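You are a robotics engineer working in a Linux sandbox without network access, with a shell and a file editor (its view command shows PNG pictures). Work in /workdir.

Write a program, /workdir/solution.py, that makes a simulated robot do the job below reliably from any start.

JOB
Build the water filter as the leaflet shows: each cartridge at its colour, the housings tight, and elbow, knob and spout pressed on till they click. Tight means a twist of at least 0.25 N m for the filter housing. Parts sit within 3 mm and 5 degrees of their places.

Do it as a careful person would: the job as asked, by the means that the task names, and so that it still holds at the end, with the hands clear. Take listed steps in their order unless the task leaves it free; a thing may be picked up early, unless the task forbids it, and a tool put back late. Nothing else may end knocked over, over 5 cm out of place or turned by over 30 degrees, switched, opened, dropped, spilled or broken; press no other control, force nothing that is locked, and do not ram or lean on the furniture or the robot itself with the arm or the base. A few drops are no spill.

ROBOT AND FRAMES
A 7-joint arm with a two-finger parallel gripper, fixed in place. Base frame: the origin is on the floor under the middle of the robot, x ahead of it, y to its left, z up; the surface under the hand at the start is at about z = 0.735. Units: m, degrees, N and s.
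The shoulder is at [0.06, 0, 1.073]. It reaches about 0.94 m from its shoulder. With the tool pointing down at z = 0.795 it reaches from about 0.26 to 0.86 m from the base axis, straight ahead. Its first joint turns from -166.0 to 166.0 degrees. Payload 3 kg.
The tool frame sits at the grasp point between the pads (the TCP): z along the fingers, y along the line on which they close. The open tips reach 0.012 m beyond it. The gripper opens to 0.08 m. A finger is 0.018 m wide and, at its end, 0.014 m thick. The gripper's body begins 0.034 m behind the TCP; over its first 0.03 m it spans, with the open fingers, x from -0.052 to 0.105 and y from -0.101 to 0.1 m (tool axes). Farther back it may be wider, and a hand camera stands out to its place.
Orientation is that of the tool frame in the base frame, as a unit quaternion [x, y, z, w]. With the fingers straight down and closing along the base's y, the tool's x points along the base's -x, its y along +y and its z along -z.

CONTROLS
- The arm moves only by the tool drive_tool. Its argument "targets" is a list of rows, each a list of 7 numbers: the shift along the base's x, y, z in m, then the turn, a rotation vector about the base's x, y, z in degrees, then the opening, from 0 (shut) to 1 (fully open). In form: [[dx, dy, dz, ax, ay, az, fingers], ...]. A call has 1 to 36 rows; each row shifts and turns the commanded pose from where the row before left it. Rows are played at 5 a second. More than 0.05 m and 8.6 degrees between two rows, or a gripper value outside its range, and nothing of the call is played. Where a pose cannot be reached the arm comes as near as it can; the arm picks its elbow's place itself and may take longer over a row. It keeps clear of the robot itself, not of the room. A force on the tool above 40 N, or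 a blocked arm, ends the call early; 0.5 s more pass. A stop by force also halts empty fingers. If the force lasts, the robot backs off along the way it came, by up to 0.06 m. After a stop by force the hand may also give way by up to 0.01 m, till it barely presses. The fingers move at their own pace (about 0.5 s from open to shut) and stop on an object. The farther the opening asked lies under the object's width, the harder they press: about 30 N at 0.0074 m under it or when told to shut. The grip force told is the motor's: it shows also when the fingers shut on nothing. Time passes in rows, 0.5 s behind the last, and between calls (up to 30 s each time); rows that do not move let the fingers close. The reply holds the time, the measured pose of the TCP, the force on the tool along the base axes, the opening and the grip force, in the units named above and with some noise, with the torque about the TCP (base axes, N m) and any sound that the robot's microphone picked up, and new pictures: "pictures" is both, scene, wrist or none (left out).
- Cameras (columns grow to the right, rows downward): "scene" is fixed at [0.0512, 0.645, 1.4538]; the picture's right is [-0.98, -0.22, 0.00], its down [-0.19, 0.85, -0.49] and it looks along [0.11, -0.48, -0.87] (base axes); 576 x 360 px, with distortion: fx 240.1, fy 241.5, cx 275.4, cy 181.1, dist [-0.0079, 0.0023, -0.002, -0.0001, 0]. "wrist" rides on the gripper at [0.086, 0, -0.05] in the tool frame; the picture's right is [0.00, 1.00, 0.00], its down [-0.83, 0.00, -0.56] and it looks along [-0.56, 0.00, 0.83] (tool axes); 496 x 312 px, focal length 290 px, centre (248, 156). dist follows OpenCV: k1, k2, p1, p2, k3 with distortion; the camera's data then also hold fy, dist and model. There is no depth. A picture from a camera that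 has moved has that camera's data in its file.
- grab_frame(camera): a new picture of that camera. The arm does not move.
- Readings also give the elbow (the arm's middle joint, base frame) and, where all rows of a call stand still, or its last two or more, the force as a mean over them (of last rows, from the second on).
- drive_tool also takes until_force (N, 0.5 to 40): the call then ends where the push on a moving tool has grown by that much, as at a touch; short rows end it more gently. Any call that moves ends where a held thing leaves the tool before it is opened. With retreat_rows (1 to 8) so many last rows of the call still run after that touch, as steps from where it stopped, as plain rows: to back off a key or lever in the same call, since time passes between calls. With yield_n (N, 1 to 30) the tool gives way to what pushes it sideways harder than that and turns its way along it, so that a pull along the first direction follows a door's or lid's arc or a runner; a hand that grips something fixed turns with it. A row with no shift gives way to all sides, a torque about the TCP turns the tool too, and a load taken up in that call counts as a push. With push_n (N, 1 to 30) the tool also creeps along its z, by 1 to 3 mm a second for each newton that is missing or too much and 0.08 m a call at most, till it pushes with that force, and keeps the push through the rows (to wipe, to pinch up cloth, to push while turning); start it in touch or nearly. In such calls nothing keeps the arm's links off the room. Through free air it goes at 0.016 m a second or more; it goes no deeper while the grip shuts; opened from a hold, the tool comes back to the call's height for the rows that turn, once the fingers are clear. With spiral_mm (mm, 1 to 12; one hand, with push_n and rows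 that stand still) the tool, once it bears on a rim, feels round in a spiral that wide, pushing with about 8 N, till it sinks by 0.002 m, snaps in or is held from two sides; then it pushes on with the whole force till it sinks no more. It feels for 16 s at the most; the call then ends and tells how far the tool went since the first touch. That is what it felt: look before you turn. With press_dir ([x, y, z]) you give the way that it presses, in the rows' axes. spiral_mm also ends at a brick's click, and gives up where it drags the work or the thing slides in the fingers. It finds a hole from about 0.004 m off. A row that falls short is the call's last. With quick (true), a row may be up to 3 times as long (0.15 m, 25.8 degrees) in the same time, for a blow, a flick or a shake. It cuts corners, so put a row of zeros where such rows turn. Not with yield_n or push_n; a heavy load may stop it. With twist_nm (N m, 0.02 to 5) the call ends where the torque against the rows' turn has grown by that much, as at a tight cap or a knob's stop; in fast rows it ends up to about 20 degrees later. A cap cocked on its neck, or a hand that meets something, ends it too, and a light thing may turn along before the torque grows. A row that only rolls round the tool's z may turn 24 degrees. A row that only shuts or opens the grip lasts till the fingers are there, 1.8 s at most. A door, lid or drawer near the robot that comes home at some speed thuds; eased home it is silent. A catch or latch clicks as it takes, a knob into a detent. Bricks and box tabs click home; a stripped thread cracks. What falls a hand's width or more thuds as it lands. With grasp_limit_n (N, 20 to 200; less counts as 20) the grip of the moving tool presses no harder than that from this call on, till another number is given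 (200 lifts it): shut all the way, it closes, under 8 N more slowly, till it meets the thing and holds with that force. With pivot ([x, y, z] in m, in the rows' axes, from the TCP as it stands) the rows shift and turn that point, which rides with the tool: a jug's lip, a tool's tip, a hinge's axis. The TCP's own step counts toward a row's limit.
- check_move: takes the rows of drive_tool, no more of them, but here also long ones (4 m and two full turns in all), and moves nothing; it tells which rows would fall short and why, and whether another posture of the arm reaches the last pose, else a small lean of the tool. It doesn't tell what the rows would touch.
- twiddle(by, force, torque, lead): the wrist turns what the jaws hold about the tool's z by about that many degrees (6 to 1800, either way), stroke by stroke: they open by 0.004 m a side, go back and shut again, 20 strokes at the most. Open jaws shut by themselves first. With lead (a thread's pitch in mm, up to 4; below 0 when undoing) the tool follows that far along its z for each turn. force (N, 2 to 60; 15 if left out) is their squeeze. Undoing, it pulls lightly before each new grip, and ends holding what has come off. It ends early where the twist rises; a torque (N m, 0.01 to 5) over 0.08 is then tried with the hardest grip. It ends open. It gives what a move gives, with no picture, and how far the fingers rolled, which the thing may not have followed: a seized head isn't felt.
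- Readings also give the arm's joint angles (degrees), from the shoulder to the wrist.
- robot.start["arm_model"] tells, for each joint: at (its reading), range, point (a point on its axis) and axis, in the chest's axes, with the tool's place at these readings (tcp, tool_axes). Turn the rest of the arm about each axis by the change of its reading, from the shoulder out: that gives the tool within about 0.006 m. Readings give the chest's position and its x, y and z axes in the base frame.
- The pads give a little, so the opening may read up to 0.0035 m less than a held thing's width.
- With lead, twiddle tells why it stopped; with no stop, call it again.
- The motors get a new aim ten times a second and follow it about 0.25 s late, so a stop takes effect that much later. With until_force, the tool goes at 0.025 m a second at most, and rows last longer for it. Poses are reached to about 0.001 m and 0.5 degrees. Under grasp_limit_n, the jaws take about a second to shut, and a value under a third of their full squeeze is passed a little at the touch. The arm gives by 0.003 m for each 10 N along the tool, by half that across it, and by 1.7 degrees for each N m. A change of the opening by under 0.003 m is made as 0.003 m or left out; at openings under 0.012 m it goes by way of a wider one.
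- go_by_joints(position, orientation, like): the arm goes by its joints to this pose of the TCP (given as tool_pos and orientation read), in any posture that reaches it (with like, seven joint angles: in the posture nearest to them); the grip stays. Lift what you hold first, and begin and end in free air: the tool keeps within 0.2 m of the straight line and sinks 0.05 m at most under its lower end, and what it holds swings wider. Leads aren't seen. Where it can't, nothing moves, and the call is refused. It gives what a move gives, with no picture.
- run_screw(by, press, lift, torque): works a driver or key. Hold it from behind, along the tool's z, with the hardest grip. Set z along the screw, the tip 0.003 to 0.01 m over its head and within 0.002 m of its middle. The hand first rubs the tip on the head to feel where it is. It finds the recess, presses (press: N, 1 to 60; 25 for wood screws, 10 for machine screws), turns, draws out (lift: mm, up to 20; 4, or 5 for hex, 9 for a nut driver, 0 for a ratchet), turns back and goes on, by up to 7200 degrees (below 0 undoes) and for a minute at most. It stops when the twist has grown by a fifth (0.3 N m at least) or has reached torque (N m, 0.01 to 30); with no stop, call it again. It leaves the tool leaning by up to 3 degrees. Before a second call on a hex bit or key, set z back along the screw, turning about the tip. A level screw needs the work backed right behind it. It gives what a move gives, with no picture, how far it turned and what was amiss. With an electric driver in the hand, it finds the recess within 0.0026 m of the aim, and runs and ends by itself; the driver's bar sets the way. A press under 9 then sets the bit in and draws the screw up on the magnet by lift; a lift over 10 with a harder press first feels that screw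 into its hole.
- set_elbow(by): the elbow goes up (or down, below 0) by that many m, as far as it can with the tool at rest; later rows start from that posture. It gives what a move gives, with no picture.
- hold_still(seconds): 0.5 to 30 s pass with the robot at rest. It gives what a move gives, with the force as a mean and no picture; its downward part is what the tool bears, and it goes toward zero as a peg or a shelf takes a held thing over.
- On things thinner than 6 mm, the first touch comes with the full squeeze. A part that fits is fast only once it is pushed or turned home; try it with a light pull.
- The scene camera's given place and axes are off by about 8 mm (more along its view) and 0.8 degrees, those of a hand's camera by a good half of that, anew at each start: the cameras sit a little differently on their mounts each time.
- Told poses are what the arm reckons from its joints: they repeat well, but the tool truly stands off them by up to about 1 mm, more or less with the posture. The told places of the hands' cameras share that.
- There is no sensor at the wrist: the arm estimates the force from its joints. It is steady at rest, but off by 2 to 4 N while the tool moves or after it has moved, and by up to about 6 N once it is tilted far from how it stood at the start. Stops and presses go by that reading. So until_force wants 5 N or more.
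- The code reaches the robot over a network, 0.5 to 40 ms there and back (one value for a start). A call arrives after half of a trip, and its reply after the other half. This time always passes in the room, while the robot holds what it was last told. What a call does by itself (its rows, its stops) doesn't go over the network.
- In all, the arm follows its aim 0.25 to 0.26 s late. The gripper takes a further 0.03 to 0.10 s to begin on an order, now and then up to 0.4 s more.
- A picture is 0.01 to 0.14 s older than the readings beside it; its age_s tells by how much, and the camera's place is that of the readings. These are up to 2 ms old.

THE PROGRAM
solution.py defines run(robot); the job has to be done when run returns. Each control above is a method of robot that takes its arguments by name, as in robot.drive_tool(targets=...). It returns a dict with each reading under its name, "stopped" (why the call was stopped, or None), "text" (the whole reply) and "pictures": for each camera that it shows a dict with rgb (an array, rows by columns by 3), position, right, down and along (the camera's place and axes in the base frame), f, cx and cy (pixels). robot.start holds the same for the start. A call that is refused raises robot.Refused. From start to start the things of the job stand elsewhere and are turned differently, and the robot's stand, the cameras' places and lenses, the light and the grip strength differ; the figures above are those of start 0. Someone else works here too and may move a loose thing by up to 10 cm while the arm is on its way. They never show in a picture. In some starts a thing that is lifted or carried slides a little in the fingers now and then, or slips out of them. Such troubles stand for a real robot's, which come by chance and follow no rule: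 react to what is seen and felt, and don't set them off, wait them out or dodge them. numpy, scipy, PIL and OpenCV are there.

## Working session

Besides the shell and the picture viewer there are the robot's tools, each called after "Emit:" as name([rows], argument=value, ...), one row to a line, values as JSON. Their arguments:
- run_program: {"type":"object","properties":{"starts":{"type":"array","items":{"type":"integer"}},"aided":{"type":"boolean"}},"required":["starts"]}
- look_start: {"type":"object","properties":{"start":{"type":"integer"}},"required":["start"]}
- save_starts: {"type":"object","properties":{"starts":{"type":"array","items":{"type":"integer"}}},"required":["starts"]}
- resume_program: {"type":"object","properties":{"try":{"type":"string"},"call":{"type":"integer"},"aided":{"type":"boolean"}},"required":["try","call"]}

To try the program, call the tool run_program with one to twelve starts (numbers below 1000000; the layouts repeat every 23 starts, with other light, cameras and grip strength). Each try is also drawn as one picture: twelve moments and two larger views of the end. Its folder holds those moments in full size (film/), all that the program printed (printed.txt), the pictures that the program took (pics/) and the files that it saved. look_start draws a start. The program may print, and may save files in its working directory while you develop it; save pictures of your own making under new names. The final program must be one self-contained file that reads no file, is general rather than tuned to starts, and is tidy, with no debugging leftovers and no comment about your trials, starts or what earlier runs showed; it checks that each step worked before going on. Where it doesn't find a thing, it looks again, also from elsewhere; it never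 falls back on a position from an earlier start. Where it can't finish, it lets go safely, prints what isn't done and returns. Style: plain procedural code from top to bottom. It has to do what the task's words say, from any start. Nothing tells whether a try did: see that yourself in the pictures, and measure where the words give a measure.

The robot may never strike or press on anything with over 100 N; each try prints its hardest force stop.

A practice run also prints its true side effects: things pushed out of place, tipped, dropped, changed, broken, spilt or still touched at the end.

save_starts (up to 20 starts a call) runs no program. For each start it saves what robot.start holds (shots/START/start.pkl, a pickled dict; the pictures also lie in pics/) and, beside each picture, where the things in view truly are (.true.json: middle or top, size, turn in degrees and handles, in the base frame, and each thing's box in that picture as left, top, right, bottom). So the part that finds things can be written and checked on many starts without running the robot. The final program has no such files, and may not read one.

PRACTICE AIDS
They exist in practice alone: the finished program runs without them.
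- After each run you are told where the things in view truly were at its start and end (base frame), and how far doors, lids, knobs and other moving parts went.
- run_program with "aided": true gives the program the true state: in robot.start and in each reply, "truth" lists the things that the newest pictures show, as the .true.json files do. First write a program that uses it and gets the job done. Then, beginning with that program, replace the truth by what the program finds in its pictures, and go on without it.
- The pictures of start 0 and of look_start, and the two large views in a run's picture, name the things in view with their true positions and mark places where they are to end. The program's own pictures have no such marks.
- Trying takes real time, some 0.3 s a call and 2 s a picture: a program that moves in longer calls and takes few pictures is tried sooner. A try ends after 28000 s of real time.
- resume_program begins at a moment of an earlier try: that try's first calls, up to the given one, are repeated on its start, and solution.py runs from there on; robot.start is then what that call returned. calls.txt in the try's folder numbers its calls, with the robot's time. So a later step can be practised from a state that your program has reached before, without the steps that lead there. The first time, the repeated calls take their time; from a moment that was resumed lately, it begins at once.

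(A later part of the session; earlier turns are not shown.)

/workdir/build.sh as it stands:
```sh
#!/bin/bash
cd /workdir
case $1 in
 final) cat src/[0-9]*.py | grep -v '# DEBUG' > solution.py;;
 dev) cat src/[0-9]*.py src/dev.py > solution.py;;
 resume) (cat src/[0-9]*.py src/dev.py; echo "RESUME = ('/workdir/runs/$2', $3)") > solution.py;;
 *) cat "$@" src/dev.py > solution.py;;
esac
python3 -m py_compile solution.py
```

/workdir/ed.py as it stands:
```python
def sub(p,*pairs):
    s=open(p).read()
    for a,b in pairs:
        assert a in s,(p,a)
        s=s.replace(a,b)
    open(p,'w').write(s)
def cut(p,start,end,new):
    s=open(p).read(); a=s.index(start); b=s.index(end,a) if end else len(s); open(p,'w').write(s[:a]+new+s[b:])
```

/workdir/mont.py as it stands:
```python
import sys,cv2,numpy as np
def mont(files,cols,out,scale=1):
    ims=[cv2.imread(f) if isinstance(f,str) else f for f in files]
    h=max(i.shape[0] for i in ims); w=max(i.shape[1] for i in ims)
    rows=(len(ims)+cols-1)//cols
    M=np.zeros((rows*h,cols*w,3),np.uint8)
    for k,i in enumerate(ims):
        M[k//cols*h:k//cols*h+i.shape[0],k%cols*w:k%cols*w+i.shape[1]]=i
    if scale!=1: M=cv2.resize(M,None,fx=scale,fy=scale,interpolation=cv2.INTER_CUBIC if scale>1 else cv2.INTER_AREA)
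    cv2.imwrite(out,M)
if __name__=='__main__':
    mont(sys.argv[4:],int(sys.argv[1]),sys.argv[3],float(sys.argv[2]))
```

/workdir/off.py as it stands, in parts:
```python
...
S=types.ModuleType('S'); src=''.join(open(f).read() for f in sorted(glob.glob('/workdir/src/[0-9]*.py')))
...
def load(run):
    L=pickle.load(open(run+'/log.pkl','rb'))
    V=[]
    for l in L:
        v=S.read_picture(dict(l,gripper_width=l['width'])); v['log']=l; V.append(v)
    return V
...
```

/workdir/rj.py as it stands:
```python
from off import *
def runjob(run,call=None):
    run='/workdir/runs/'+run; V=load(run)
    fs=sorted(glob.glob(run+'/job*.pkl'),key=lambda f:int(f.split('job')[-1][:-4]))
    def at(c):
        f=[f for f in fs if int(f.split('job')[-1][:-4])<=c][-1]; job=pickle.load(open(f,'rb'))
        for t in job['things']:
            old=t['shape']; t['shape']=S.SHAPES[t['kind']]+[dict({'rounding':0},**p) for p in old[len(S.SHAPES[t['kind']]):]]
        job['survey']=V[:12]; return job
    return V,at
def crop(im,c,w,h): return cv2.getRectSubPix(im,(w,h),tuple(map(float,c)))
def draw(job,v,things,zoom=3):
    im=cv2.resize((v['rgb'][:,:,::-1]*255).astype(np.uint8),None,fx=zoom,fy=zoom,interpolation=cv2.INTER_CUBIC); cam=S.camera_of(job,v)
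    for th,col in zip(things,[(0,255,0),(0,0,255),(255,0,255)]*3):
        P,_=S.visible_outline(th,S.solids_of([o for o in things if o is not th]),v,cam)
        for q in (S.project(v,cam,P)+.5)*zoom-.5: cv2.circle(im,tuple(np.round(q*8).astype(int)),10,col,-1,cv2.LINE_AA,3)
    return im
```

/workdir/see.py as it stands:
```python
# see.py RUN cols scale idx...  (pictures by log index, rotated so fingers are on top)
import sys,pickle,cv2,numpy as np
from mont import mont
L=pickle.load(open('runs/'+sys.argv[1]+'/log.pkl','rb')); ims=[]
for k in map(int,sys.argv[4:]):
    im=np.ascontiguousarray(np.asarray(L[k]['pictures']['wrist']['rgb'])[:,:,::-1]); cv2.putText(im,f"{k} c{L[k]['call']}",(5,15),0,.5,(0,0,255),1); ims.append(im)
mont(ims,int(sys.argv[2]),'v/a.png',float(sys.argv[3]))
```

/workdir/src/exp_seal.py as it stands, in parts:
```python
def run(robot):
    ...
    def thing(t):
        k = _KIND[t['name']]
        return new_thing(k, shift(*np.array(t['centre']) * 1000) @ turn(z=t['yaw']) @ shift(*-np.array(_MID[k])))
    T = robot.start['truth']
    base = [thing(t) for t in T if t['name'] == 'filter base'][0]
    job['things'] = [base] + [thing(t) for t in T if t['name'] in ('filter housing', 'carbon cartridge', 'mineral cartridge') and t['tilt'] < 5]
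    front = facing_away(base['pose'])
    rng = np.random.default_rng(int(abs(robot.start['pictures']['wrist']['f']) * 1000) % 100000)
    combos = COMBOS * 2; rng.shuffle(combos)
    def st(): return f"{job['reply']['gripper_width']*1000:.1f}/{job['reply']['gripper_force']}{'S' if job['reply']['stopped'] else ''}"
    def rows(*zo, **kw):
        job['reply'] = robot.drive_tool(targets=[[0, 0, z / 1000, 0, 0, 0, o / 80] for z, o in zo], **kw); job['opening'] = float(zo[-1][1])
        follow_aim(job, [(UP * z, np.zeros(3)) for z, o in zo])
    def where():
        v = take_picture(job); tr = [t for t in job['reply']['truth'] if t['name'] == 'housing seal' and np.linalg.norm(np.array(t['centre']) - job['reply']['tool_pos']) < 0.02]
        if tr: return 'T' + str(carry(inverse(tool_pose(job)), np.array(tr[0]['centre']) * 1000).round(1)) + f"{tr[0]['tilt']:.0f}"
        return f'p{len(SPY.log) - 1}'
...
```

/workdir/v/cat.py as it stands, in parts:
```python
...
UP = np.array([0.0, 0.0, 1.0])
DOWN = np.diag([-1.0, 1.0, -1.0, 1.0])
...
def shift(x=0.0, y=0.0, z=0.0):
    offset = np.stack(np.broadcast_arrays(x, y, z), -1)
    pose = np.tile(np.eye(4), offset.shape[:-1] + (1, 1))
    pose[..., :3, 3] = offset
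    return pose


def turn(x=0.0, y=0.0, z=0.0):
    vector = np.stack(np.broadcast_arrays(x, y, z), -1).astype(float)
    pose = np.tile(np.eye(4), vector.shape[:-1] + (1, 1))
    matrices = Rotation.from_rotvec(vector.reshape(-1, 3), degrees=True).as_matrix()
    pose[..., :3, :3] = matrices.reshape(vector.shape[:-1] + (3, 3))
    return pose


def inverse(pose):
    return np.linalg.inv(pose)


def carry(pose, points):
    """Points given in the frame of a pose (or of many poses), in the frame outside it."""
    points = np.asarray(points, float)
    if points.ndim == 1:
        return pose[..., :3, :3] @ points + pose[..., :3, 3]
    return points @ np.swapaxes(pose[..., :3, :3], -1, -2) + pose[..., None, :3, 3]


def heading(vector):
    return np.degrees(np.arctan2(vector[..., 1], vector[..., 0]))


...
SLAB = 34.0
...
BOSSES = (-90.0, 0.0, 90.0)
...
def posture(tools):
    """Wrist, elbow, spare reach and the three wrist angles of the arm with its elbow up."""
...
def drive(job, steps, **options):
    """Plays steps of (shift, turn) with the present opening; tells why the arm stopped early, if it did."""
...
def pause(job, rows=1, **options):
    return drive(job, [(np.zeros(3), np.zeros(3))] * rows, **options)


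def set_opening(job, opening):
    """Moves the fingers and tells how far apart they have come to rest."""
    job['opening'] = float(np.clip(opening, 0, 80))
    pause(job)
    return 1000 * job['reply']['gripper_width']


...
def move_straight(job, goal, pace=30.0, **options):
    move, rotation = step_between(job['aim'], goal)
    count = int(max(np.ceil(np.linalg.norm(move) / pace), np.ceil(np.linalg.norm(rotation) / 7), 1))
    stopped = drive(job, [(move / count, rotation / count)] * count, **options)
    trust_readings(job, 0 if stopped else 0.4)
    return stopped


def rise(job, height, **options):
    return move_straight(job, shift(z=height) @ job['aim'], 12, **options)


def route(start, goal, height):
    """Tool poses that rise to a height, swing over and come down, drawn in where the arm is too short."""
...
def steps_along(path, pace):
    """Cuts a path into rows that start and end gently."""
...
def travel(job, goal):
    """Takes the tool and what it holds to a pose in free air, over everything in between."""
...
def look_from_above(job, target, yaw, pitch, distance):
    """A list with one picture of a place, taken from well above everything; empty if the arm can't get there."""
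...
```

View /workdir/v/a.png

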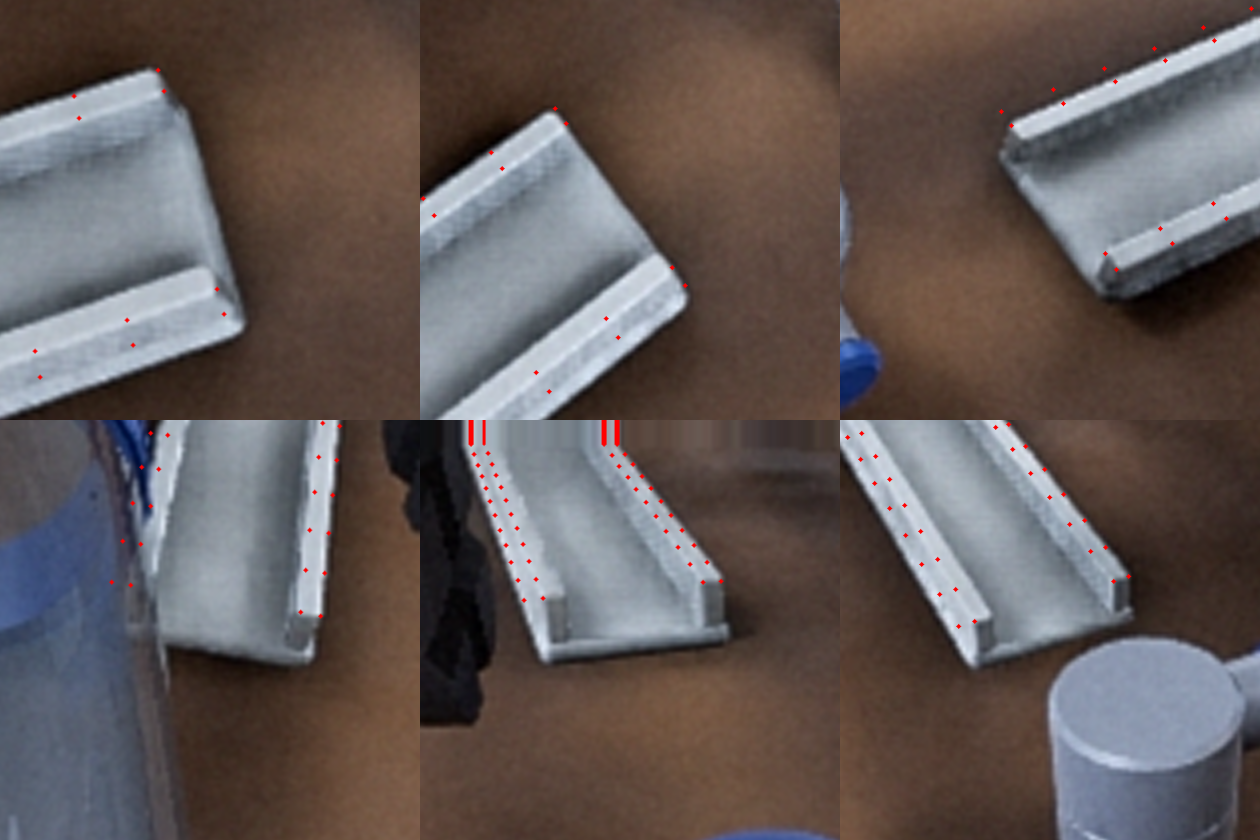

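```bash
cd /workdir && python3 - <<'E'
from ed import *
cut('src/exp_seal.py',"    h = 3.5\n",None,'''    for (h, yaw, firm), x in zip(combos, BOSSES):
        set_opening(job, 70)
        look_from_above(job, carry(front, (0, -120, 0)), 0, 75, 330)
        seals = [t for t in job['reply']['truth'] if t['name'] == 'housing seal' and (t['tilt'] < 3 or t['tilt'] > 177) and abs(t['centre'][2] - 0.762) < 0.001]
        if not seals: break
        c = np.array(seals[rng.integers(len(seals))]['centre']) * 1000 - 3 * UP
        yaws = [shift(*c) @ turn(z=heading(front[:3, 0]) + y + yaw) @ shift(z=h) @ DOWN for y in (0, 180)]
        tool = min(yaws, key=lambda t: abs(posture(t)['roll'] + 45))
        travel(job, shift(z=30) @ tool); move_straight(job, shift(z=30) @ tool); move_straight(job, tool, pace=4, until_force=7); s = [st()]
        set_opening(job, 56); set_opening(job, firm); s.append(st()); pause(job); s.append(st())
        move_straight(job, shift(z=32) @ job['aim'], 8); s.append(st()); s.append(where())
        here = job['aim']
        over = front @ shift(x, 0, SLAB + 54 + h) @ turn(z=90) @ DOWN
        over = min([over, over @ turn(z=180)], key=lambda t: abs(posture(t)['roll'] + 20))
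        for goal in (over, here, over, here, over):
            drive(job, steps_along(route(job['aim'], goal, over[2, 3]), 28))
        s.append('|' + st()); s.append(where())
        move_straight(job, shift(z=-26) @ over, 4); s.append(st()); s.append(where())
        pause(job, 3); s.append(st())
        set_opening(job, 48); s.append(st()); s.append(where())
        move_straight(job, shift(z=-44) @ over, 2, until_force=7); s.append(st()); s.append(where())
        set_opening(job, 66); rise(job, 50)
        print('!!', h, yaw, firm, ' '.join(s))
COMBOS = [(4.0, 90, 24), (4.0, 90, 0), (12.8, 0, 24)]
''')
sub('src/exp_seal.py',("combos = COMBOS * 2;","combos = COMBOS * 1;"))
E
./build.sh src/[0-9]*.py src/exp_seal.py
```

```text
(no output)
```

Emit:
run_program(starts=[3,4], aided=true)

```text
start 3: the program ran to its end; ended at 126 s after 78 calls; force stops 0; side effects: none; picture: runs/025_start3/film.png
truly, at the start (base frame, m): filter base middle [0.701, -0.117, 0.783], turned -91.0 degrees; housing seal middle [0.57, 0.044, 0.762], turned -91.0 degrees; sediment cartridge middle [0.634, -0.526, 0.784], turned 36.0 degrees; housing seal middle [0.568, -0.044, 0.762], turned -91.0 degrees; carbon cartridge middle [0.544, -0.366, 0.796], turned 71.0 degrees; housing seal middle [0.566, -0.132, 0.762], turned -91.0 degrees; mineral cartridge middle [0.535, -0.417, 0.796], turned 94.0 degrees; filter housing middle [0.782, 0.199, 0.774], turned 145.0 degrees; filter housing middle [0.698, 0.153, 0.774], turned 169.0 degrees; filter housing middle [0.548, 0.18, 0.774], turned -53.0 degrees; spout middle [0.698, -0.384, 0.845], turned -131.0 degrees; tap knob middle [0.587, -0.269, 0.756], turned 5.0 degrees; inlet elbow middle [0.564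, -0.219, 0.763], turned 179.0 degrees; seal rest middle [0.568, -0.044, 0.753], turned -91.0 degrees; walnut pastry board middle [0.661, -0.116, 0.741], turned -91.0 degrees
truly, at the end (base frame, m): filter base middle [0.701, -0.117, 0.783], turned -91.0 degrees; housing seal middle [0.701, -0.116, 0.784], turned -89.0 degrees; sediment cartridge middle [0.634, -0.526, 0.784], turned 36.0 degrees; housing seal middle [0.7, -0.207, 0.794], turned 180.0 degrees; carbon cartridge middle [0.544, -0.366, 0.796], turned 71.0 degrees; housing seal middle [0.701, -0.027, 0.794], turned -92.0 degrees; mineral cartridge middle [0.535, -0.417, 0.796], turned 94.0 degrees; filter housing middle [0.782, 0.199, 0.774], turned 145.0 degrees; filter housing middle [0.698, 0.153, 0.774], turned 169.0 degrees; filter housing middle [0.548, 0.18, 0.774], turned -53.0 degrees; spout middle [0.696, -0.382, 0.845], turned -131.0 degrees; tap knob middle [0.587, -0.269, 0.756], turned 5.0 degrees; inlet elbow middle [0.564, -0.219, 0.763], turned 179.0 degrees; walnut pastry board middle [0.661, -0.116, 0.741], turned -91.0 degrees; spout stand middle [0.725, -0.407, 0.762], turned -91.0 degrees; seal rest middle [0.565, -0.045, 0.753], turned -92.0 degrees
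!! 4.0 90 0 70.1/0.1 25.4/27.1 25.4/26.8 25.4/26.4 T[-0.2 -0.3  1.9]0 |25.4/27.0 T[-0.1 -0.   2. ]0 48.7/27.8 T[ 2.4 -0.1  2.9]0 54.2/27.1 54.2/27.2 T[ 2.4 -0.1  2.9]0 54.2/26.7S T[ 2.4 -0.1  3.6]0
!! 4.0 90 24 70.1/0.1 26.7/15.0 26.7/14.7 26.7/14.3 T[1.2 0.1 2. ]1 |26.7/14.8 T[1.3 0.2 2.4]1 53.3/27.0 T[ 2.6 -0.   3.6]0 54.2/26.9 54.2/26.7 T[ 2.6 -0.   3.6]0 54.2/26.8S T[ 2.5 -0.3  3.4]0
!! 12.8 0 24 70.1/0.0 27.0/12.9 27.0/13.3 26.7/12.1 T[-0.  -0.5  9.4]1 |26.7/12.7 T[-0.2 -0.4 10.3]0 53.3/27.4 T[-1.5 -0.1  9.3]0 54.2/26.9 54.2/27.1 T[-1.5 -0.1  9.3]0 54.2/27.2S T[-2.4  0.2  9.3]0
cpu 0 calls 78 pictures 18 t 125.6

start 4: the program ran to its end; ended at 122 s after 78 calls; force stops 0; side effects: none; picture: runs/025_start4/film.png
truly, at the start (base frame, m): filter base middle [0.686, 0.389, 0.783], turned -45.0 degrees; housing seal middle [0.479, 0.405, 0.762], turned -45.0 degrees; sediment cartridge middle [0.924, 0.078, 0.784], turned -165.0 degrees; housing seal middle [0.541, 0.343, 0.762], turned -45.0 degrees; carbon cartridge middle [0.76, 0.124, 0.796], turned 52.0 degrees; housing seal middle [0.603, 0.281, 0.762], turned -45.0 degrees; mineral cartridge middle [0.848, 0.046, 0.796], turned -167.0 degrees; filter housing middle [0.503, 0.658, 0.774], turned 14.0 degrees; filter housing middle [0.436, 0.487, 0.774], turned 150.0 degrees; filter housing middle [0.321, 0.515, 0.773], turned -132.0 degrees; spout middle [0.876, 0.202, 0.845], turned -85.0 degrees; tap knob middle [0.7, 0.177, 0.756], turned -45.0 degrees; inlet elbow middle [0.665, 0.22, 0.763], turned -135.0 degrees; seal rest middle [0.541, 0.343, 0.753], turned -45.0 degrees; walnut pastry board middle [0.658, 0.361, 0.741], turned -45.0 degrees
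truly, at the end (base frame, m): filter base middle [0.686, 0.389, 0.783], turned -45.0 degrees; housing seal middle [0.687, 0.39, 0.784], turned -45.0 degrees; housing seal middle [0.64, 0.315, 0.75], turned -52.0 degrees; housing seal middle [0.623, 0.452, 0.784], turned -44.0 degrees; filter housing middle [0.503, 0.658, 0.774], turned 14.0 degrees; filter housing middle [0.436, 0.487, 0.774], turned 150.0 degrees; filter housing middle [0.321, 0.515, 0.773], turned -131.0 degrees; tap knob middle [0.7, 0.177, 0.756], turned -45.0 degrees; inlet elbow middle [0.665, 0.22, 0.763], turned -135.0 degrees; walnut pastry board middle [0.658, 0.361, 0.741], turned -45.0 degrees; spout stand middle [0.912, 0.205, 0.762], turned -45.0 degrees; seal rest middle [0.547, 0.341, 0.753], turned -45.0 degrees; leaflet middle [0.848, 0.551, 0.868], turned -45.0 degrees
!! 4.0 90 0 69.9/0.0S 25.0/40.7 25.0/40.7 25.0/39.9 T[ 0.3 -0.1  1.4]0 |25.0/40.2 T[-0.2  0.1  1.6]0 46.4/43.3 T[ 0.9 -0.4  3.7]0 54.0/40.9 54.0/40.8 T[ 1.  -0.3  3.7]0 54.0/40.4 T[ 1.3 -0.7  3.3]0
!! 4.0 90 24 69.9/0.0 26.7/14.7 26.7/15.0 26.7/15.0 T[ 0.4 -0.2  1.5]0 |26.7/15.0 T[-0.5 -0.2  2.2]1 39.9/43.2 T[-0.3 -0.1  3.7]0 54.4/41.1 54.4/41.0 T[-0.3 -0.1  3.7]0 54.4/40.7 T[0.2 0.5 3.7]0
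!! 12.8 0 24 70.3/0.1 26.7/13.6 26.7/13.9 26.7/13.5 T[-1.1 -0.5 10.4]0 |23.3/0.1 p14 23.3/0.0 p15 23.3/0.1 48.3/0.0 p16 48.3/0.0 p17
cpu 0 calls 78 pictures 18 t 121.9
```

```bash
cd /workdir; awk '/sediment|carbon|mineral/{p=1} p' runs/022_start4/out.txt | grep -v "turned\|stroke" | cut -c1-175 | head -150
```

```text
   find_again carbon 25 [0.45, 0.62] moved [0.18 0.17 0.06]
[184 p63] ('carbon', 0.0, 0) at [760. 124. 796.] err [ 0.14 -0.22  0.36] yaw -57.8 cost 0.0 tilt 0 h 79 yaw 0 direct
   still_there 0.94 0.34 [ 0.15 -0.01  0.  ]
   gripped 33.6 41.2
   measure_grip 0.72 gain 0.13 [ 1.61 -0.32  9.48] [ 0.04  2.52 -0.  ]
   base_seen 0.99 [-0.19  0.13 -0.01] [ 0. -0.  0.]
   lower 4.2 [-0.02 -0.38] [-2.0, -0.2, 2.0] stopped in row 17: the force on the tool changed by as much as was asked; the commanded pose now lies on the row's line, as far al
   base_seen 0.97 [-0.   -0.22 -0.03] [-0.   -0.    0.05]
   inspect [0.89 0.89 0.67] 0.28 [ 0.76  0.12 -0.56] [-0.03  0.01  0.  ]
   find_again mineral 25 [0.47, 0.63] moved [-0.05  0.09  0.23]
[207 p70] ('mineral', 90.0, 0) at [848.  46. 796.] err [-0.33 -0.1   0.68] yaw 150.2 cost 0.1 tilt -10 h 79 yaw 0 direct
   still_there 0.85 0.37 [0.16 0.16 0.  ]
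   gripped 33.4 41.5
   measure_grip 0.86 gain 0.01 [-0.49  0.23  0.28] [-0.12 -0.13  0.02]
   base_seen 0.99 [-0.15  0.33 -0.01] [ 0.   -0.   -0.07]
   lower -0.1 [ 0.35 -0.01] [-0.1, 0.3, 1.3] stopped in row 20: the force on the tool changed by as much as was asked; the commanded pose now lies on the row's line, as far al
   base_seen 0.96 [ 0.05 -0.33  0.03] [ 0.   -0.    0.04]
   inspect [0.94 0.95 0.66] 0.39 [ 0.27 -0.19  0.13] [ 0.    0.12 -0.  ]
   find_again sediment 25 [0.47, 0.63] moved [-0.08  0.08  0.37]
[230 p77] ('sediment', -90.0, 0) at [924.  79. 785.] err [0.01 0.58 0.76] yaw 157.4 cost 2.1 tilt 30 h 79 yaw 0 direct
   still_there 0.86 0.36 [-0.27  0.12  0.  ]
   gripped 33.6 40.8
   measure_grip 0.6 gain 0.13 [ 7.97 -0.24  6.01] [0.14 6.27 0.07]
   base_seen 1.0 [0.17 0.17 0.06] [0.   0.   0.04]
   lower 18.7 [ 0.31 -0.87] [0.0, -1.7, 2.1] stopped in row 10: the force on the tool changed by as much as was asked; the commanded pose now lies on the row's line, as far al
   measure_grip 0.34 gain 0.31 [ 3.23  0.25 15.26] [ 0.06 -2.28  0.03]
   lower 6.8 [0.63 0.55] [-1.3, -1.2, 1.1] stopped in row 14: the force on the tool changed by as much as was asked; the commanded pose now lies on the row's line, as far alon
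   base_seen 0.9 [ 0.03  0.14 -0.02] [-0.   -0.    0.03]
   inspect [0.2  0.25 0.2 ] 0.01 [ 1.95 -1.14  5.99] [-0.57  0.67 -0.02]
!! finish: not well sediment 251 True
   base_seen 0.9 [-0.24  0.02 -0.03] [-0.   -0.    0.02]
   inspect [0.23 0.2  0.22] 0.01 [-0.42 -0.71  0.58] [ 2.06 -0.44  0.06]
!! finish: not well sediment 255 True
   find_again sediment 25 [0.02, 0.01] moved [-13.42  23.24 -18.56]
   find_again sediment 200 [0.19, 0.02] moved [-35.35  97.53 -50.48]
   find_again sediment 40 [0.03, 0.01] moved [-12.97  22.65 -18.46]
   find_again sediment 700 [0.29, 0.02] moved [-29.38  85.18 -50.62]
   find_again sediment 40 [0.18, 0.42] moved [ 0.17  0.12 -0.16]
[299 p105] ('sediment', -90.0, 0) at [592. 535. 798.] err [-0.27  0.4   0.08] yaw 150.9 cost 4.9 tilt 70 h 50 yaw 0 stop [596.  16. 735.] up 1.00
   still_there 0.8 0.18 [ 0.07 -0.16 -0.  ]
   gripped 32.3 40.5
   measure_grip 0.59 gain 0.12 [ 0.06  0.05 -0.19] [ 0.   -0.52  0.01]
   lower 8.0 [ 0.05 -0.24] [0.1, -2.3, 0.6] 
   lower 0.2 [-0.08 -0.38] [-0.4, -1.5, 0.8] stopped in row 8: the force on the tool changed by as much as was asked; the commanded pose now lies on the row's line, as far alo
   find_again sediment 25 [0.47, 0.62] moved [-0.72 -0.36  0.56]
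[320 p110] ('sediment', -90.0, 0) at [595.  15. 785.]  cost 0.1 tilt 10 h 79 yaw 0 direct
   still_there 0.9 0.39 [-0.04  0.19  0.  ]
   gripped 33.0 41.0
   [call 328 drive_tool stopped: stopped in row 13: the held thing left the tool; the commanded pose is now the measured one] [0.6441, 0.1711, 1.0101] [41.3, 21.5, -28.2, 99.7
   [call 328 heard thud, thud]
!! line_up: not reachable sediment 328
!! insert failed sediment 328
!! dropped sediment 328
   find_again sediment 25 [0.0, 0.0] moved [ 0.63  2.19 -0.05]
   find_again sediment 200 [0.59, 0.0] moved [ -87.79 -156.69  -43.21]
   find_again sediment 40 [0.46, 0.62] moved [-0.36 -0.04  0.02]
[349 p120] ('sediment', -90.0, 0) at [556.  14. 753.] err [-0.24 -0.51  0.56] yaw -175.4 cost 3.9 tilt -40 h 79 yaw 0 direct
   still_there 0.9 0.4 [ 0.29  0.72 -0.  ]
   gripped 32.5 40.8
   measure_grip 0.81 gain 0.1 [-1.27  0.48  0.37] [-0.06  0.18  0.05]
   base_seen 1.0 [ 0.26 -0.15 -0.  ] [ 0.    0.   -0.04]
   lower -0.3 [0.47 0.29] [-0.5, -1.0, 2.2] stopped in row 20: the force on the tool changed by as much as was asked; the commanded pose now lies on the row's line, as far alo
   base_seen 0.98 [-0.01  0.22  0.07] [-0.   -0.    0.06]
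   inspect [0.84 0.84 0.62] 0.18 [-0.24 -0.09  0.  ] [ 0.06  0.25 -0.  ]
   find_again housing 25 [0.45, 0.6] moved [0.8  1.64 0.09]
[372 p127] ('housing', -90.0, 0) at [436. 487. 774.] err [-0.08  0.45  0.02] yaw -93.3 cost 5.3 tilt 90 h 75 yaw 0 stop [596.  16. 735.] up 1.00
   still_there 0.64 0.26 [-0.65  0.26 -0.  ]
   gripped 51.4 40.8
   [call 381 drive_tool stopped: stopped in row 26: the force on the tool passed its limit at 40 N (the readings are from after the stop); the commanded pose is now the measur
   [call 381 heard thud]
   [call 382 drive_tool stopped: stopped in row 2: the force on the tool passed its limit at 46 N (the readings are from after the stop); the commanded pose is now the measure
   [call 383 drive_tool stopped: stopped in row 2: the force on the tool passed its limit at 46 N (the readings are from after the stop); the commanded pose is now the measure
   [call 384 drive_tool stopped: stopped in row 2: the force on the tool passed its limit at 46 N (the readings are from after the stop); the commanded pose is now the measure
   [call 385 drive_tool stopped: stopped in row 2: the force on the tool passed its limit at 51 N (the readings are from after the stop); the commanded pose is now the measure
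   [call 386 drive_tool stopped: stopped in row 2: the force on the tool passed its limit at 52 N (the readings are from after the stop); the commanded pose is now the measure
   [call 387 drive_tool stopped: stopped in row 4: the held thing left the tool; the commanded pose is now the measured one] [0.5998, 0.0136, 0.8725] [1.7, 51.9, -26.0, 94.4, 
!! dropped housing 387
   find_again housing 25 [0.37, 0.52] moved [-5.23  4.35  0.28]
[395 p131] ('housing', -90.0, 0) at [599.  18. 796.] err [-0.11 -0.34  0.28] yaw 78.0 cost 0.2 tilt 10 h 103 yaw 0 direct
   still_there 0.9 0.28 [ 0.59  0.02 -0.  ]
   gripped 53.3 40.3
   measure_grip 0.96 gain 0.01 [-0.16 -0.09 -0.27] [ 0.01 -0.13  0.  ]
   base_seen 0.95 [-0.25 -0.46  0.03] [ 0.    0.   -0.09]
   lower 22.0 [ 0.54 -0.42] [-1.5, -1.2, -0.5] 
   measure_grip 0.73 gain 0.01 [-0.07  0.05  0.07] [ 0.   -0.03  0.  ]
   lower 8.7 [-0.26  0.37] [0.0, -0.6, 1.4] stopped in row 10: the force on the tool changed by as much as was asked; the commanded pose now lies on the row's line, as far alo
   base_seen 0.97 [ 0.05  0.13 -0.07] [-0.   -0.    0.11]
   inspect [0.77 0.86 0.87] 0.19 [-0.41 -0.09  0.68] [-0.19  0.08  0.  ]
   find_again housing 25 [0.44, 0.59] moved [0.37 0.6  0.21]
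[462 p139] ('housing', 0.0, 0) at [321. 515. 773.] err [0.49 0.49 0.1 ] yaw -83.7 cost 4.9 tilt -50 h 95 yaw 0 stop [596.  16. 735.] up 1.00
   still_there 0.85 0.35 [0.07 0.27 0.  ]
   gripped 51.7 40.6
   measure_grip 0.8 gain 0.08 [-0.28 -0.61 -0.08] [ 0.11 -0.1  -0.14]
   lower 8.0 [0.4  0.01] [0.4, -0.2, 0.7] 
   lower 0.9 [ 0.41 -0.37] [-0.3, -0.7, 2.3] stopped in row 6: the force on the tool changed by as much as was asked; the commanded pose now lies on the row's line, as far alo
   find_again housing 25 [0.37, 0.54] moved [-0.05 -0.06  0.16]
[482 p144] ('housing', 0.0, 0) at [596.  15. 797.] err [0.31 0.21 1.02] yaw 179.6 cost 0.2 tilt 10 h 103 yaw 0 direct
   still_there 0.82 0.28 [ 0.58  0.28 -0.  ]
   gripped 51.7 41.3
   measure_grip 0.82 gain 0.02 [-0.29  0.43 -0.01] [-0.25 -0.04 -0.04]
   base_seen 0.93 [-0.26 -0.45  0.03] [-0.  0. -0.]
   lower 22.2 [ 0.55 -0.56] [-1.8, -0.2, 1.3] 
   measure_grip 0.86 gain 0.01 [ 0.17 -0.05  0.03] [-0.01  0.18 -0.  ]
   lower 9.5 [0.18 0.86] [-0.7, -0.1, -0.5] stopped in row 8: the force on the tool changed by as much as was asked; the commanded pose now lies on the row's line, as far alon
   base_seen 0.9 [ 0.14 -0.   -0.14] [-0.   -0.    0.02]
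   inspect [0.84 0.82 0.81] 0.22 [-0.37 -0.05  1.75] [-0.54  0.32 -0.  ]
   find_again housing 25 [0.46, 0.62] moved [ 0.1   0.61 -2.18]
[549 p152] ('housing', 90.0, 0) at [503. 658. 774.] err [ 0.43 -0.02 -0.02] yaw 107.2 cost 6.8 tilt 90 h 75 yaw 0 stop [596.  16. 735.] up 1.00
   still_there 0.87 0.38 [-0.45 -0.3   0.  ]
   gripped 52.7 38.7
   measure_grip 0.0 gain 0.01 [0. 0. 0.] [0. 0. 0.]
   lower 8.4 [ 0.59 -0.03] [1.5, -0.9, 2.6] 
   lower -0.3 [-0.06  0.57] [-0.1, -0.6, 2.1] stopped in row 8: the force on the tool changed by as much as was asked; the commanded pose now lies on the row's line, as far al
   find_again housing 25 [0.4, 0.51] moved [-0.32 -0.06  0.49]
[570 p157] ('housing', 90.0, 0) at [596.  16. 796.] err [-0.28  0.03  0.18] yaw 15.7 cost 0.3 tilt 10 h 103 yaw 0 direct
   still_there 0.83 0.29 [0.72 0.12 0.  ]
   gripped 51.7 40.5
   measure_grip 0.88 gain 0.02 [-0.87  0.22 -0.37] [-0.12 -0.45 -0.02]
   base_seen 0.95 [ 0.08 -0.23  0.03] [-0.   -0.    0.04]
   lower 20.4 [0.56 0.33] [-1.4, -1.5, 0.2] 
   measure_grip 0.82 gain 0.01 [-0.   -0.16 -0.03] [0.09 0.1  0.02]
   lower 8.9 [-0.29  0.5 ] [-2.5, -0.6, 1.8] stopped in row 10: the force on the tool changed by as much as was asked; the commanded pose now lies on the row's line, as far al
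   base_seen 0.86 [-0.23 -0.4   0.01] [ 0.   -0.   -0.13]
   inspect [0.82 0.84 0.83] 0.19 [ 0.04 -0.02  0.87] [ 0.09 -0.07  0.  ]
   find_again elbow 25 [0.43, 0.58] moved [0.49 0.32 0.03]
[645 p165] ('elbow', -157, 0) at [661. 216. 763.] err [ 0.22 -0.38  0.24] yaw 0.2 cost 3.7 tilt 15 h 24 yaw -200 stop [596.  16. 735.] up 1.00
   still_there 0.9 0.25 [0.22 0.06 0.  ]
   gripped 25.2 41.4
   measure_grip 0.75 gain 0.2 [-0.44 -0.03 -0.71] [ 0.01 -0.19  0.  ]
   lower 7.8 [-0.03 -0.78] [-0.7, -0.5, -0.2] 
   lower 0.8 [ 0.77 -0.53] [-0.4, -1.7, 1.8] stopped in row 7: the force on the tool changed by as much as was asked; the commanded pose now lies on the row's line, as far alo
   find_again elbow 25 [0.44, 0.59] moved [-0.07 -0.28 -0.28]
[665 p170] ('elbow', -157, 0) at [597.  15. 751.] err [-0.28 -0.12  0.53] yaw 0.5 cost 1.6 tilt 50 h 24 yaw -180 direct
   still_there 0.82 0.27 [ 0.08 -0.08 -0.  ]
   gripped 25.0 41.1
   measure_grip 0.4 gain 0.14 [-0.13 -0.01 -0.34] [ 0.   -0.04  0.  ]
   base_seen 0.84 [ 0.27  0.25 -0.01] [-0.  -0.  -0.1]
   stub 0.0 [0. 0. 0.]
   lower 1.8 [0.33 0.17] [-0.5, 0.3, 2.4] stopped in row 15: the force on the tool changed by as much as was asked; the commanded pose now lies on the row's line, as far along
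   [call 677 heard snap]
   lower 0.6 [0.42 0.59] [-0.7, -1.5, 4.7] stopped in row 14: the force on the tool changed by as much as was asked; the commanded pose now lies on the row's line, as far alon
   base_seen 0.84 [ 0.51 -0.03  0.04] [ 0.   0.  -0.1]
   inspect [0.88 0.85 0.5 ] 0.21 [-0.04  0.15 -0.02] [ 0.28 -0.03 -0.99]
   find_again knob 25 [0.46, 0.6] moved [ 0.58  0.45 -0.01]
[689 p177] ('knob', 157, -27) at [700. 177. 757.] err [ 0.39 -0.    0.64] yaw 44.4 cost 2.7 tilt -15 h 17 yaw 0 direct
   still_there 0.86 0.37 [-0.34  0.59  0.  ]
   gripped 26.0 39.0
   measure_grip 0.75 gain 0.06 [-0.12 -0.01 -0.31] [ 0.   -0.05 -0.  ]
   base_seen 0.82 [-0.84  1.16  0.  ] [-0.   0.  -0.1]
   stub 0.7 [-0.41 -0.75 -0.  ]
```

```bash
cd /workdir && sed -n '236,247p;378,388p' runs/022_start4/trace.txt | cut -c1-210; tail -22 runs/022_start4/out.txt | cut -c1-170; grep -n -B8 -A8 "not well" runs/022_start1/out.txt | cut -c1-150;  cat > t3.py <<'E'
from rj import *
V,at=runjob('022_start4')
for k,v in enumerate(V):
    c=v['log']['call']
    if 236<c<247 or 190<c<196:
        tr=[t for t in v['log']['truth'] if t['name'] in ('sediment cartridge','carbon cartridge') and np.linalg.norm(np.array(t['centre'])-v['log']['tool_pos'])<.08]
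        print(k,c,[(S.carry(S.inverse(v['tool']),np.array(t['centre'])*1000),t['centre'],t['tilt']) for t in tr])
E
python3 t3.py
```

```text
236 1r d[0. 0. 0.] a[0. 0. 0.] o0  -> p[923.9  78.6 814.8] q[   7   70   -3   54   -1   26 -172] f[-1.5, 0.2, 1.9] w33.6 g40.8  
237 4r d[ 0.  0. 32.] a[0. 0. 0.] o0 {'until_force': 15} -> p[923.8  78.2 846.3] q[   7   66   -3   57   -2   27 -172] f[-0.5, 0.7, 0.0] w33.6 g41.3  
238 30r d[-301.9  374.    64.1] a[ -7.1   4.7 -66.9] o0  -> p[621.9 453.1 909.9] q[ 60  51 -22  69 -11  74 -65] f[0.5, -0.3, 1.5] w33.6 g40.8  
239 1r d[0. 0. 0.] a[0. 0. 0.] o0 {'pictures': 'wrist'} -> p[621.9 452.9 910.3] q[ 60  51 -22  69 -11  74 -65] f[0.5, -0.5, 1.8] w33.6 g41.2  
240 1r d[-0.3  0.4  2.5] a[ 5.8  2.5 -0.3] o0  -> p[621.7 453.5 913.1] q[ 58  48 -20  72  -8  70 -66] f[-0.2, -0.9, -0.1] w33.6 g40.9  
241 20r d[ -0.   -0.1 -39.2] a[-0.   0.1  0.1] o0 {'until_force': 7.0} -> p[621.6 452.6 899.3] q[ 58  49 -20  72  -8  69 -66] f[0.0, -1.7, 2.1] w33.6 g41.1 stopped in row 10: the force on the tool changed by as
242 1r d[0.  0.  9.3] a[0. 0. 0.] o0  -> p[621.5 453.  907.9] q[ 58  49 -20  72  -8  70 -66] f[-0.6, -1.4, -0.8] w33.6 g41.5  
243 1r d[0. 0. 0.] a[0. 0. 0.] o0 {'pictures': 'wrist'} -> p[621.5 452.8 908.4] q[ 58  48 -20  72  -8  70 -66] f[-0.1, -0.6, -0.5] w33.6 g41.8  
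244 1r d[-5.  13.4 12.4] a[-2.1 -0.7  0.1] o0  -> p[616.2 466.2 920.6] q[ 59  50 -20  68  -9  74 -65] f[-0.6, -0.2, 0.4] w33.6 g41.5  
245 18r d[  0.1   0.2 -34.9] a[-0.1  0.1  0.1] o0 {'until_force': 7.0} -> p[616.8 466.9 899.6] q[ 58  52 -19  68  -9  72 -64] f[-1.3, -1.2, 1.1] w33.6 g41.3 stopped in row 14: the force on the tool changed by a
246 1r d[0. 0. 0.] a[0. 0. 0.] o55  -> p[616.8 466.8 899.6] q[ 58  52 -19  68  -9  72 -64] f[-1.2, -1.2, 0.9] w55.4 g0.1  
247 4r d[ 0.1  0.  37.2] a[0. 0. 0.] o55  -> p[616.3 466.2 936.4] q[ 58  49 -19  68 -10  75 -65] f[-1.0, -0.4, -1.2] w55.4 g0.0  
378 1r d[0. 0. 0.] a[0. 0. 0.] o53  -> p[423.9 494.7 773.6] q[ 83  44 -29 110  35  36  62] f[-1.1, -1.0, 1.0] w52.5 g0.1  
379 1r d[0. 0. 0.] a[0. 0. 0.] o0  -> p[423.8 494.7 773.4] q[ 83  44 -29 110  35  36  62] f[-1.3, -0.7, 1.2] w51.4 g40.8  
380 4r d[ 0.  0. 32.] a[0. 0. 0.] o0 {'until_force': 15} -> p[423.8 494.8 805.8] q[ 85  40 -31 111  32  38  63] f[-0.9, -1.2, -1.9] w51.4 g40.7  
381 26r d[ 172.  -478.6   39.3] a[ 68.4  53.7 -47.4] o0  -> p[595.7  15.9 862.8] q[  3  56 -28  93  76 125  24] f[0.2, -1.1, -0.1] w49.3 g32.1 stopped in row 26: the force on the tool passed its limit at 40 N (
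382 2r d[  0.1   0.2 -17.8] a[-0.7 -0.1 -0.5] o0  -> p[598.3  13.1 862.3] q[  2  57 -28  92  76 125  25] f[-1.6, -1.6, 4.0] w47.3 g41.0 stopped in row 2: the force on the tool passed its limit at 46 N (the  
383 2r d[ -2.5   3.  -17.3] a[-1.  -0.7 -0.4] o0  -> p[598.8  12.7 862.2] q[  2  56 -27  92  76 124  25] f[-1.7, -1.6, 4.6] w47.3 g40.7 stopped in row 2: the force on the tool passed its limit at 46 N (the  
384 2r d[ -3.    3.4 -17.2] a[-1.  -0.4 -0.2] o0  -> p[599.1  12.4 862.2] q[  1  56 -27  92  75 124  25] f[-2.4, -3.2, 6.6] w47.3 g40.8 stopped in row 2: the force on the tool passed its limit at 46 N (the  
385 2r d[ -3.3   3.7 -17.2] a[-1.  -0.2 -0.5] o0  -> p[599.9  11.8 862. ] q[  1  56 -26  92  75 124  25] f[-0.6, -3.8, 6.5] w47.3 g41.3 stopped in row 2: the force on the tool passed its limit at 51 N (the  
386 2r d[ -4.1   4.3 -17. ] a[-0.8 -0.1 -0.2] o0  -> p[600.  12. 862.] q[  1  56 -26  92  75 124  25] f[0.4, -2.6, 6.8] w47.3 g41.1 stopped in row 2: the force on the tool passed its limit at 52 N (the  
387 36r d[  6.5  -5.2 -58.3] a[ -45.  -153.1  117.4] o0  -> p[599.8  13.6 872.5] q[  2  52 -26  94  72 119   9] f[0.3, -1.7, 14.8] w0.0 g31.5 stopped in row 4: the held thing left the tool; the commanded pose i
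388 1r d[0. 0. 0.] a[0. 0. 0.] o74  -> p[599.8  13.9 872.4] q[  2  52 -26  94  72 119   8] f[-0.7, -0.5, 0.6] w74.1 g0.0  
   stub 0.7 [-0.41 -0.75 -0.  ]
   lower 1.2 [-0.04  0.29] [-0.9, -0.8, 2.5] stopped in row 14: the force on the tool changed by as much as was asked; the commanded pose now lies on the row's line, as f
   [call 702 heard snap]
   lower 0.3 [-0.    0.64] [-4.8, -1.3, 3.4] stopped in row 13: the force on the tool changed by as much as was asked; the commanded pose now lies on the row's line, as f
   base_seen 0.78 [0.09 0.09 0.22] [-0.   -0.   -0.29]
   inspect [0.92 0.93 0.47] 0.37 [-0.05 -0.06 -0.22] [-0.54 -0.23 -0.  ]
   find_again spout 25 [0.05, 0.27, 0.32] moved [-4.36 -1.26 -0.4 ]
[714 p184] ('spout', 157, 24) at [904. 203. 844.] err [ 0.11  0.67 -2.71] yaw -0.6 cost 0.5 tilt -15 h 163 yaw 90 direct
   still_there 0.64 0.22 [ 0.38 -0.44 -0.  ]
   gripped 9.5 40.5
   measure_grip 0.79 gain 0.04 [-0.68 -0.31  0.36] [ 0.05 -0.17 -0.14]
   base_seen 0.77 [ 0.07 -0.19 -0.01] [-0.  -0.  -0.1]
   stub 0.0 [0. 0. 0.]
   lower -1.5 [-0.49 -0.33] [-0.6, 0.1, 2.3] stopped in row 18: the force on the tool changed by as much as was asked; the commanded pose now lies on the row's line, as f
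   [call 726 heard snap]
   lower -2.7 [0.54 0.11] [-6.3, -3.9, 21.6] 
   base_seen 0.87 [-0.15 -0.14 -0.02] [ 0.   -0.   -0.19]
   inspect [0.74 0.63 0.55] 0.15 [-6.83  0.1  -0.64] [-0.02  2.4   1.2 ]
!! finish: not well spout 732 True
   base_seen 0.81 [-0.06 -0.08 -0.12] [ 0.   -0.   -0.24]
   inspect [0.73 0.58 0.54] 0.27 [-0.21  0.49  0.03] [ 0.23  0.14 -0.06]
The water filter is built.
156-   turned 560 [-0.22, 0.23, 0.21] [1.2, 1.7, 3.8] 
157-   turned 700 [-0.33, -0.02, 0.05] [0.3, 2.3, 2.7] 
158-   turned 840 [-0.28, 0.14, 0.18] [1.5, 1.8, 3.1] 
159-   turned 980 [-0.3, 0.14, 0.04] [1.0, 2.9, 3.9] 
160-   turned 1085 [-0.51, -0.01, -0.01] [-0.1, 2.4, 1.2] stopped in row 21: the torque grew by the amount asked; the 
161-   turned 1086 [-0.07, -0.04, -0.09] [0.8, 1.0, -0.4] stopped in row 3: the torque grew by the amount asked; the c
162-   base_seen 0.84 [ 0.01 -0.41  0.15] [ 0.    0.   -0.06]
163-   inspect [0.77 0.76 0.8 ] 0.14 [-0.4  -0.27 -3.43] [-0.24  0.61  0.  ]
164:!! finish: not well housing 478 True
165-   stroke -210 -350 [ 0.  0. -1.]
166-   turned 1 [-0.24, 0.15, -0.41] [1.6, 3.1, 1.2] stopped in row 2: the torque grew by the amount asked; the c
167-   turned 1 [-0.13, 0.59, 0.5] [1.4, -0.3, 2.6] stopped in row 2: the torque grew by the amount asked; the c
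168-   base_seen 0.83 [ 0.15 -0.67  0.15] [0.  0.  0.1]
169-   inspect [0.82 0.8  0.81] 0.14 [-0.17 -0.25  0.88] [-0.26 -0.15 -0.01]
170-   find_again elbow 25 [0.44, 0.58] moved [0.04 0.38 0.42]
171-[500 p116] ('elbow', -157, 0) at [637. 324. 760.] err [ 0.   -1.15 -0.18] yaw 0.9 cost 15.3 tilt -80 h 24 yaw -90 stop [152. 503. 748.] up 0.00
172-   still_there 0.7 0.35 [-0.11 -0.08 -0.  ]
64 193 [(array([ 0.08, -0.52, 43.2 ]), [0.685, 0.388, 0.867], 0)]
78 239 [(array([-14.49,   0.17,  26.63]), [0.622, 0.452, 0.88], 0)]
79 243 [(array([-14.73,   0.57,  26.72]), [0.62, 0.455, 0.878], 6)]
```

```bash
cd /workdir && python3 - <<'E'
import pickle
for r in ('022_start1','022_start3','022_start4'):
    L=pickle.load(open(f'runs/{r}/log.pkl','rb'))
    print(r,[(k,l['call'],round(l['width']*1000)) for k,l in enumerate(L) if 0.032<l['width']<0.034])
E
python3 see.py 022_start4 3 0.9 64 71 78 79 106 121
```

```text
022_start1 [(55, 161, 32), (62, 185, 34), (69, 208, 33), (146, 614, 32), (147, 616, 32)]
022_start3 [(43, 124, 33), (50, 147, 34), (57, 171, 34), (123, 532, 32), (124, 534, 32)]
022_start4 [(64, 193, 33), (71, 216, 33), (78, 239, 34), (79, 243, 34), (106, 309, 32), (121, 358, 32), (186, 730, 32), (187, 732, 32), (188, 734, 32), (189, 736, 32)]
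```

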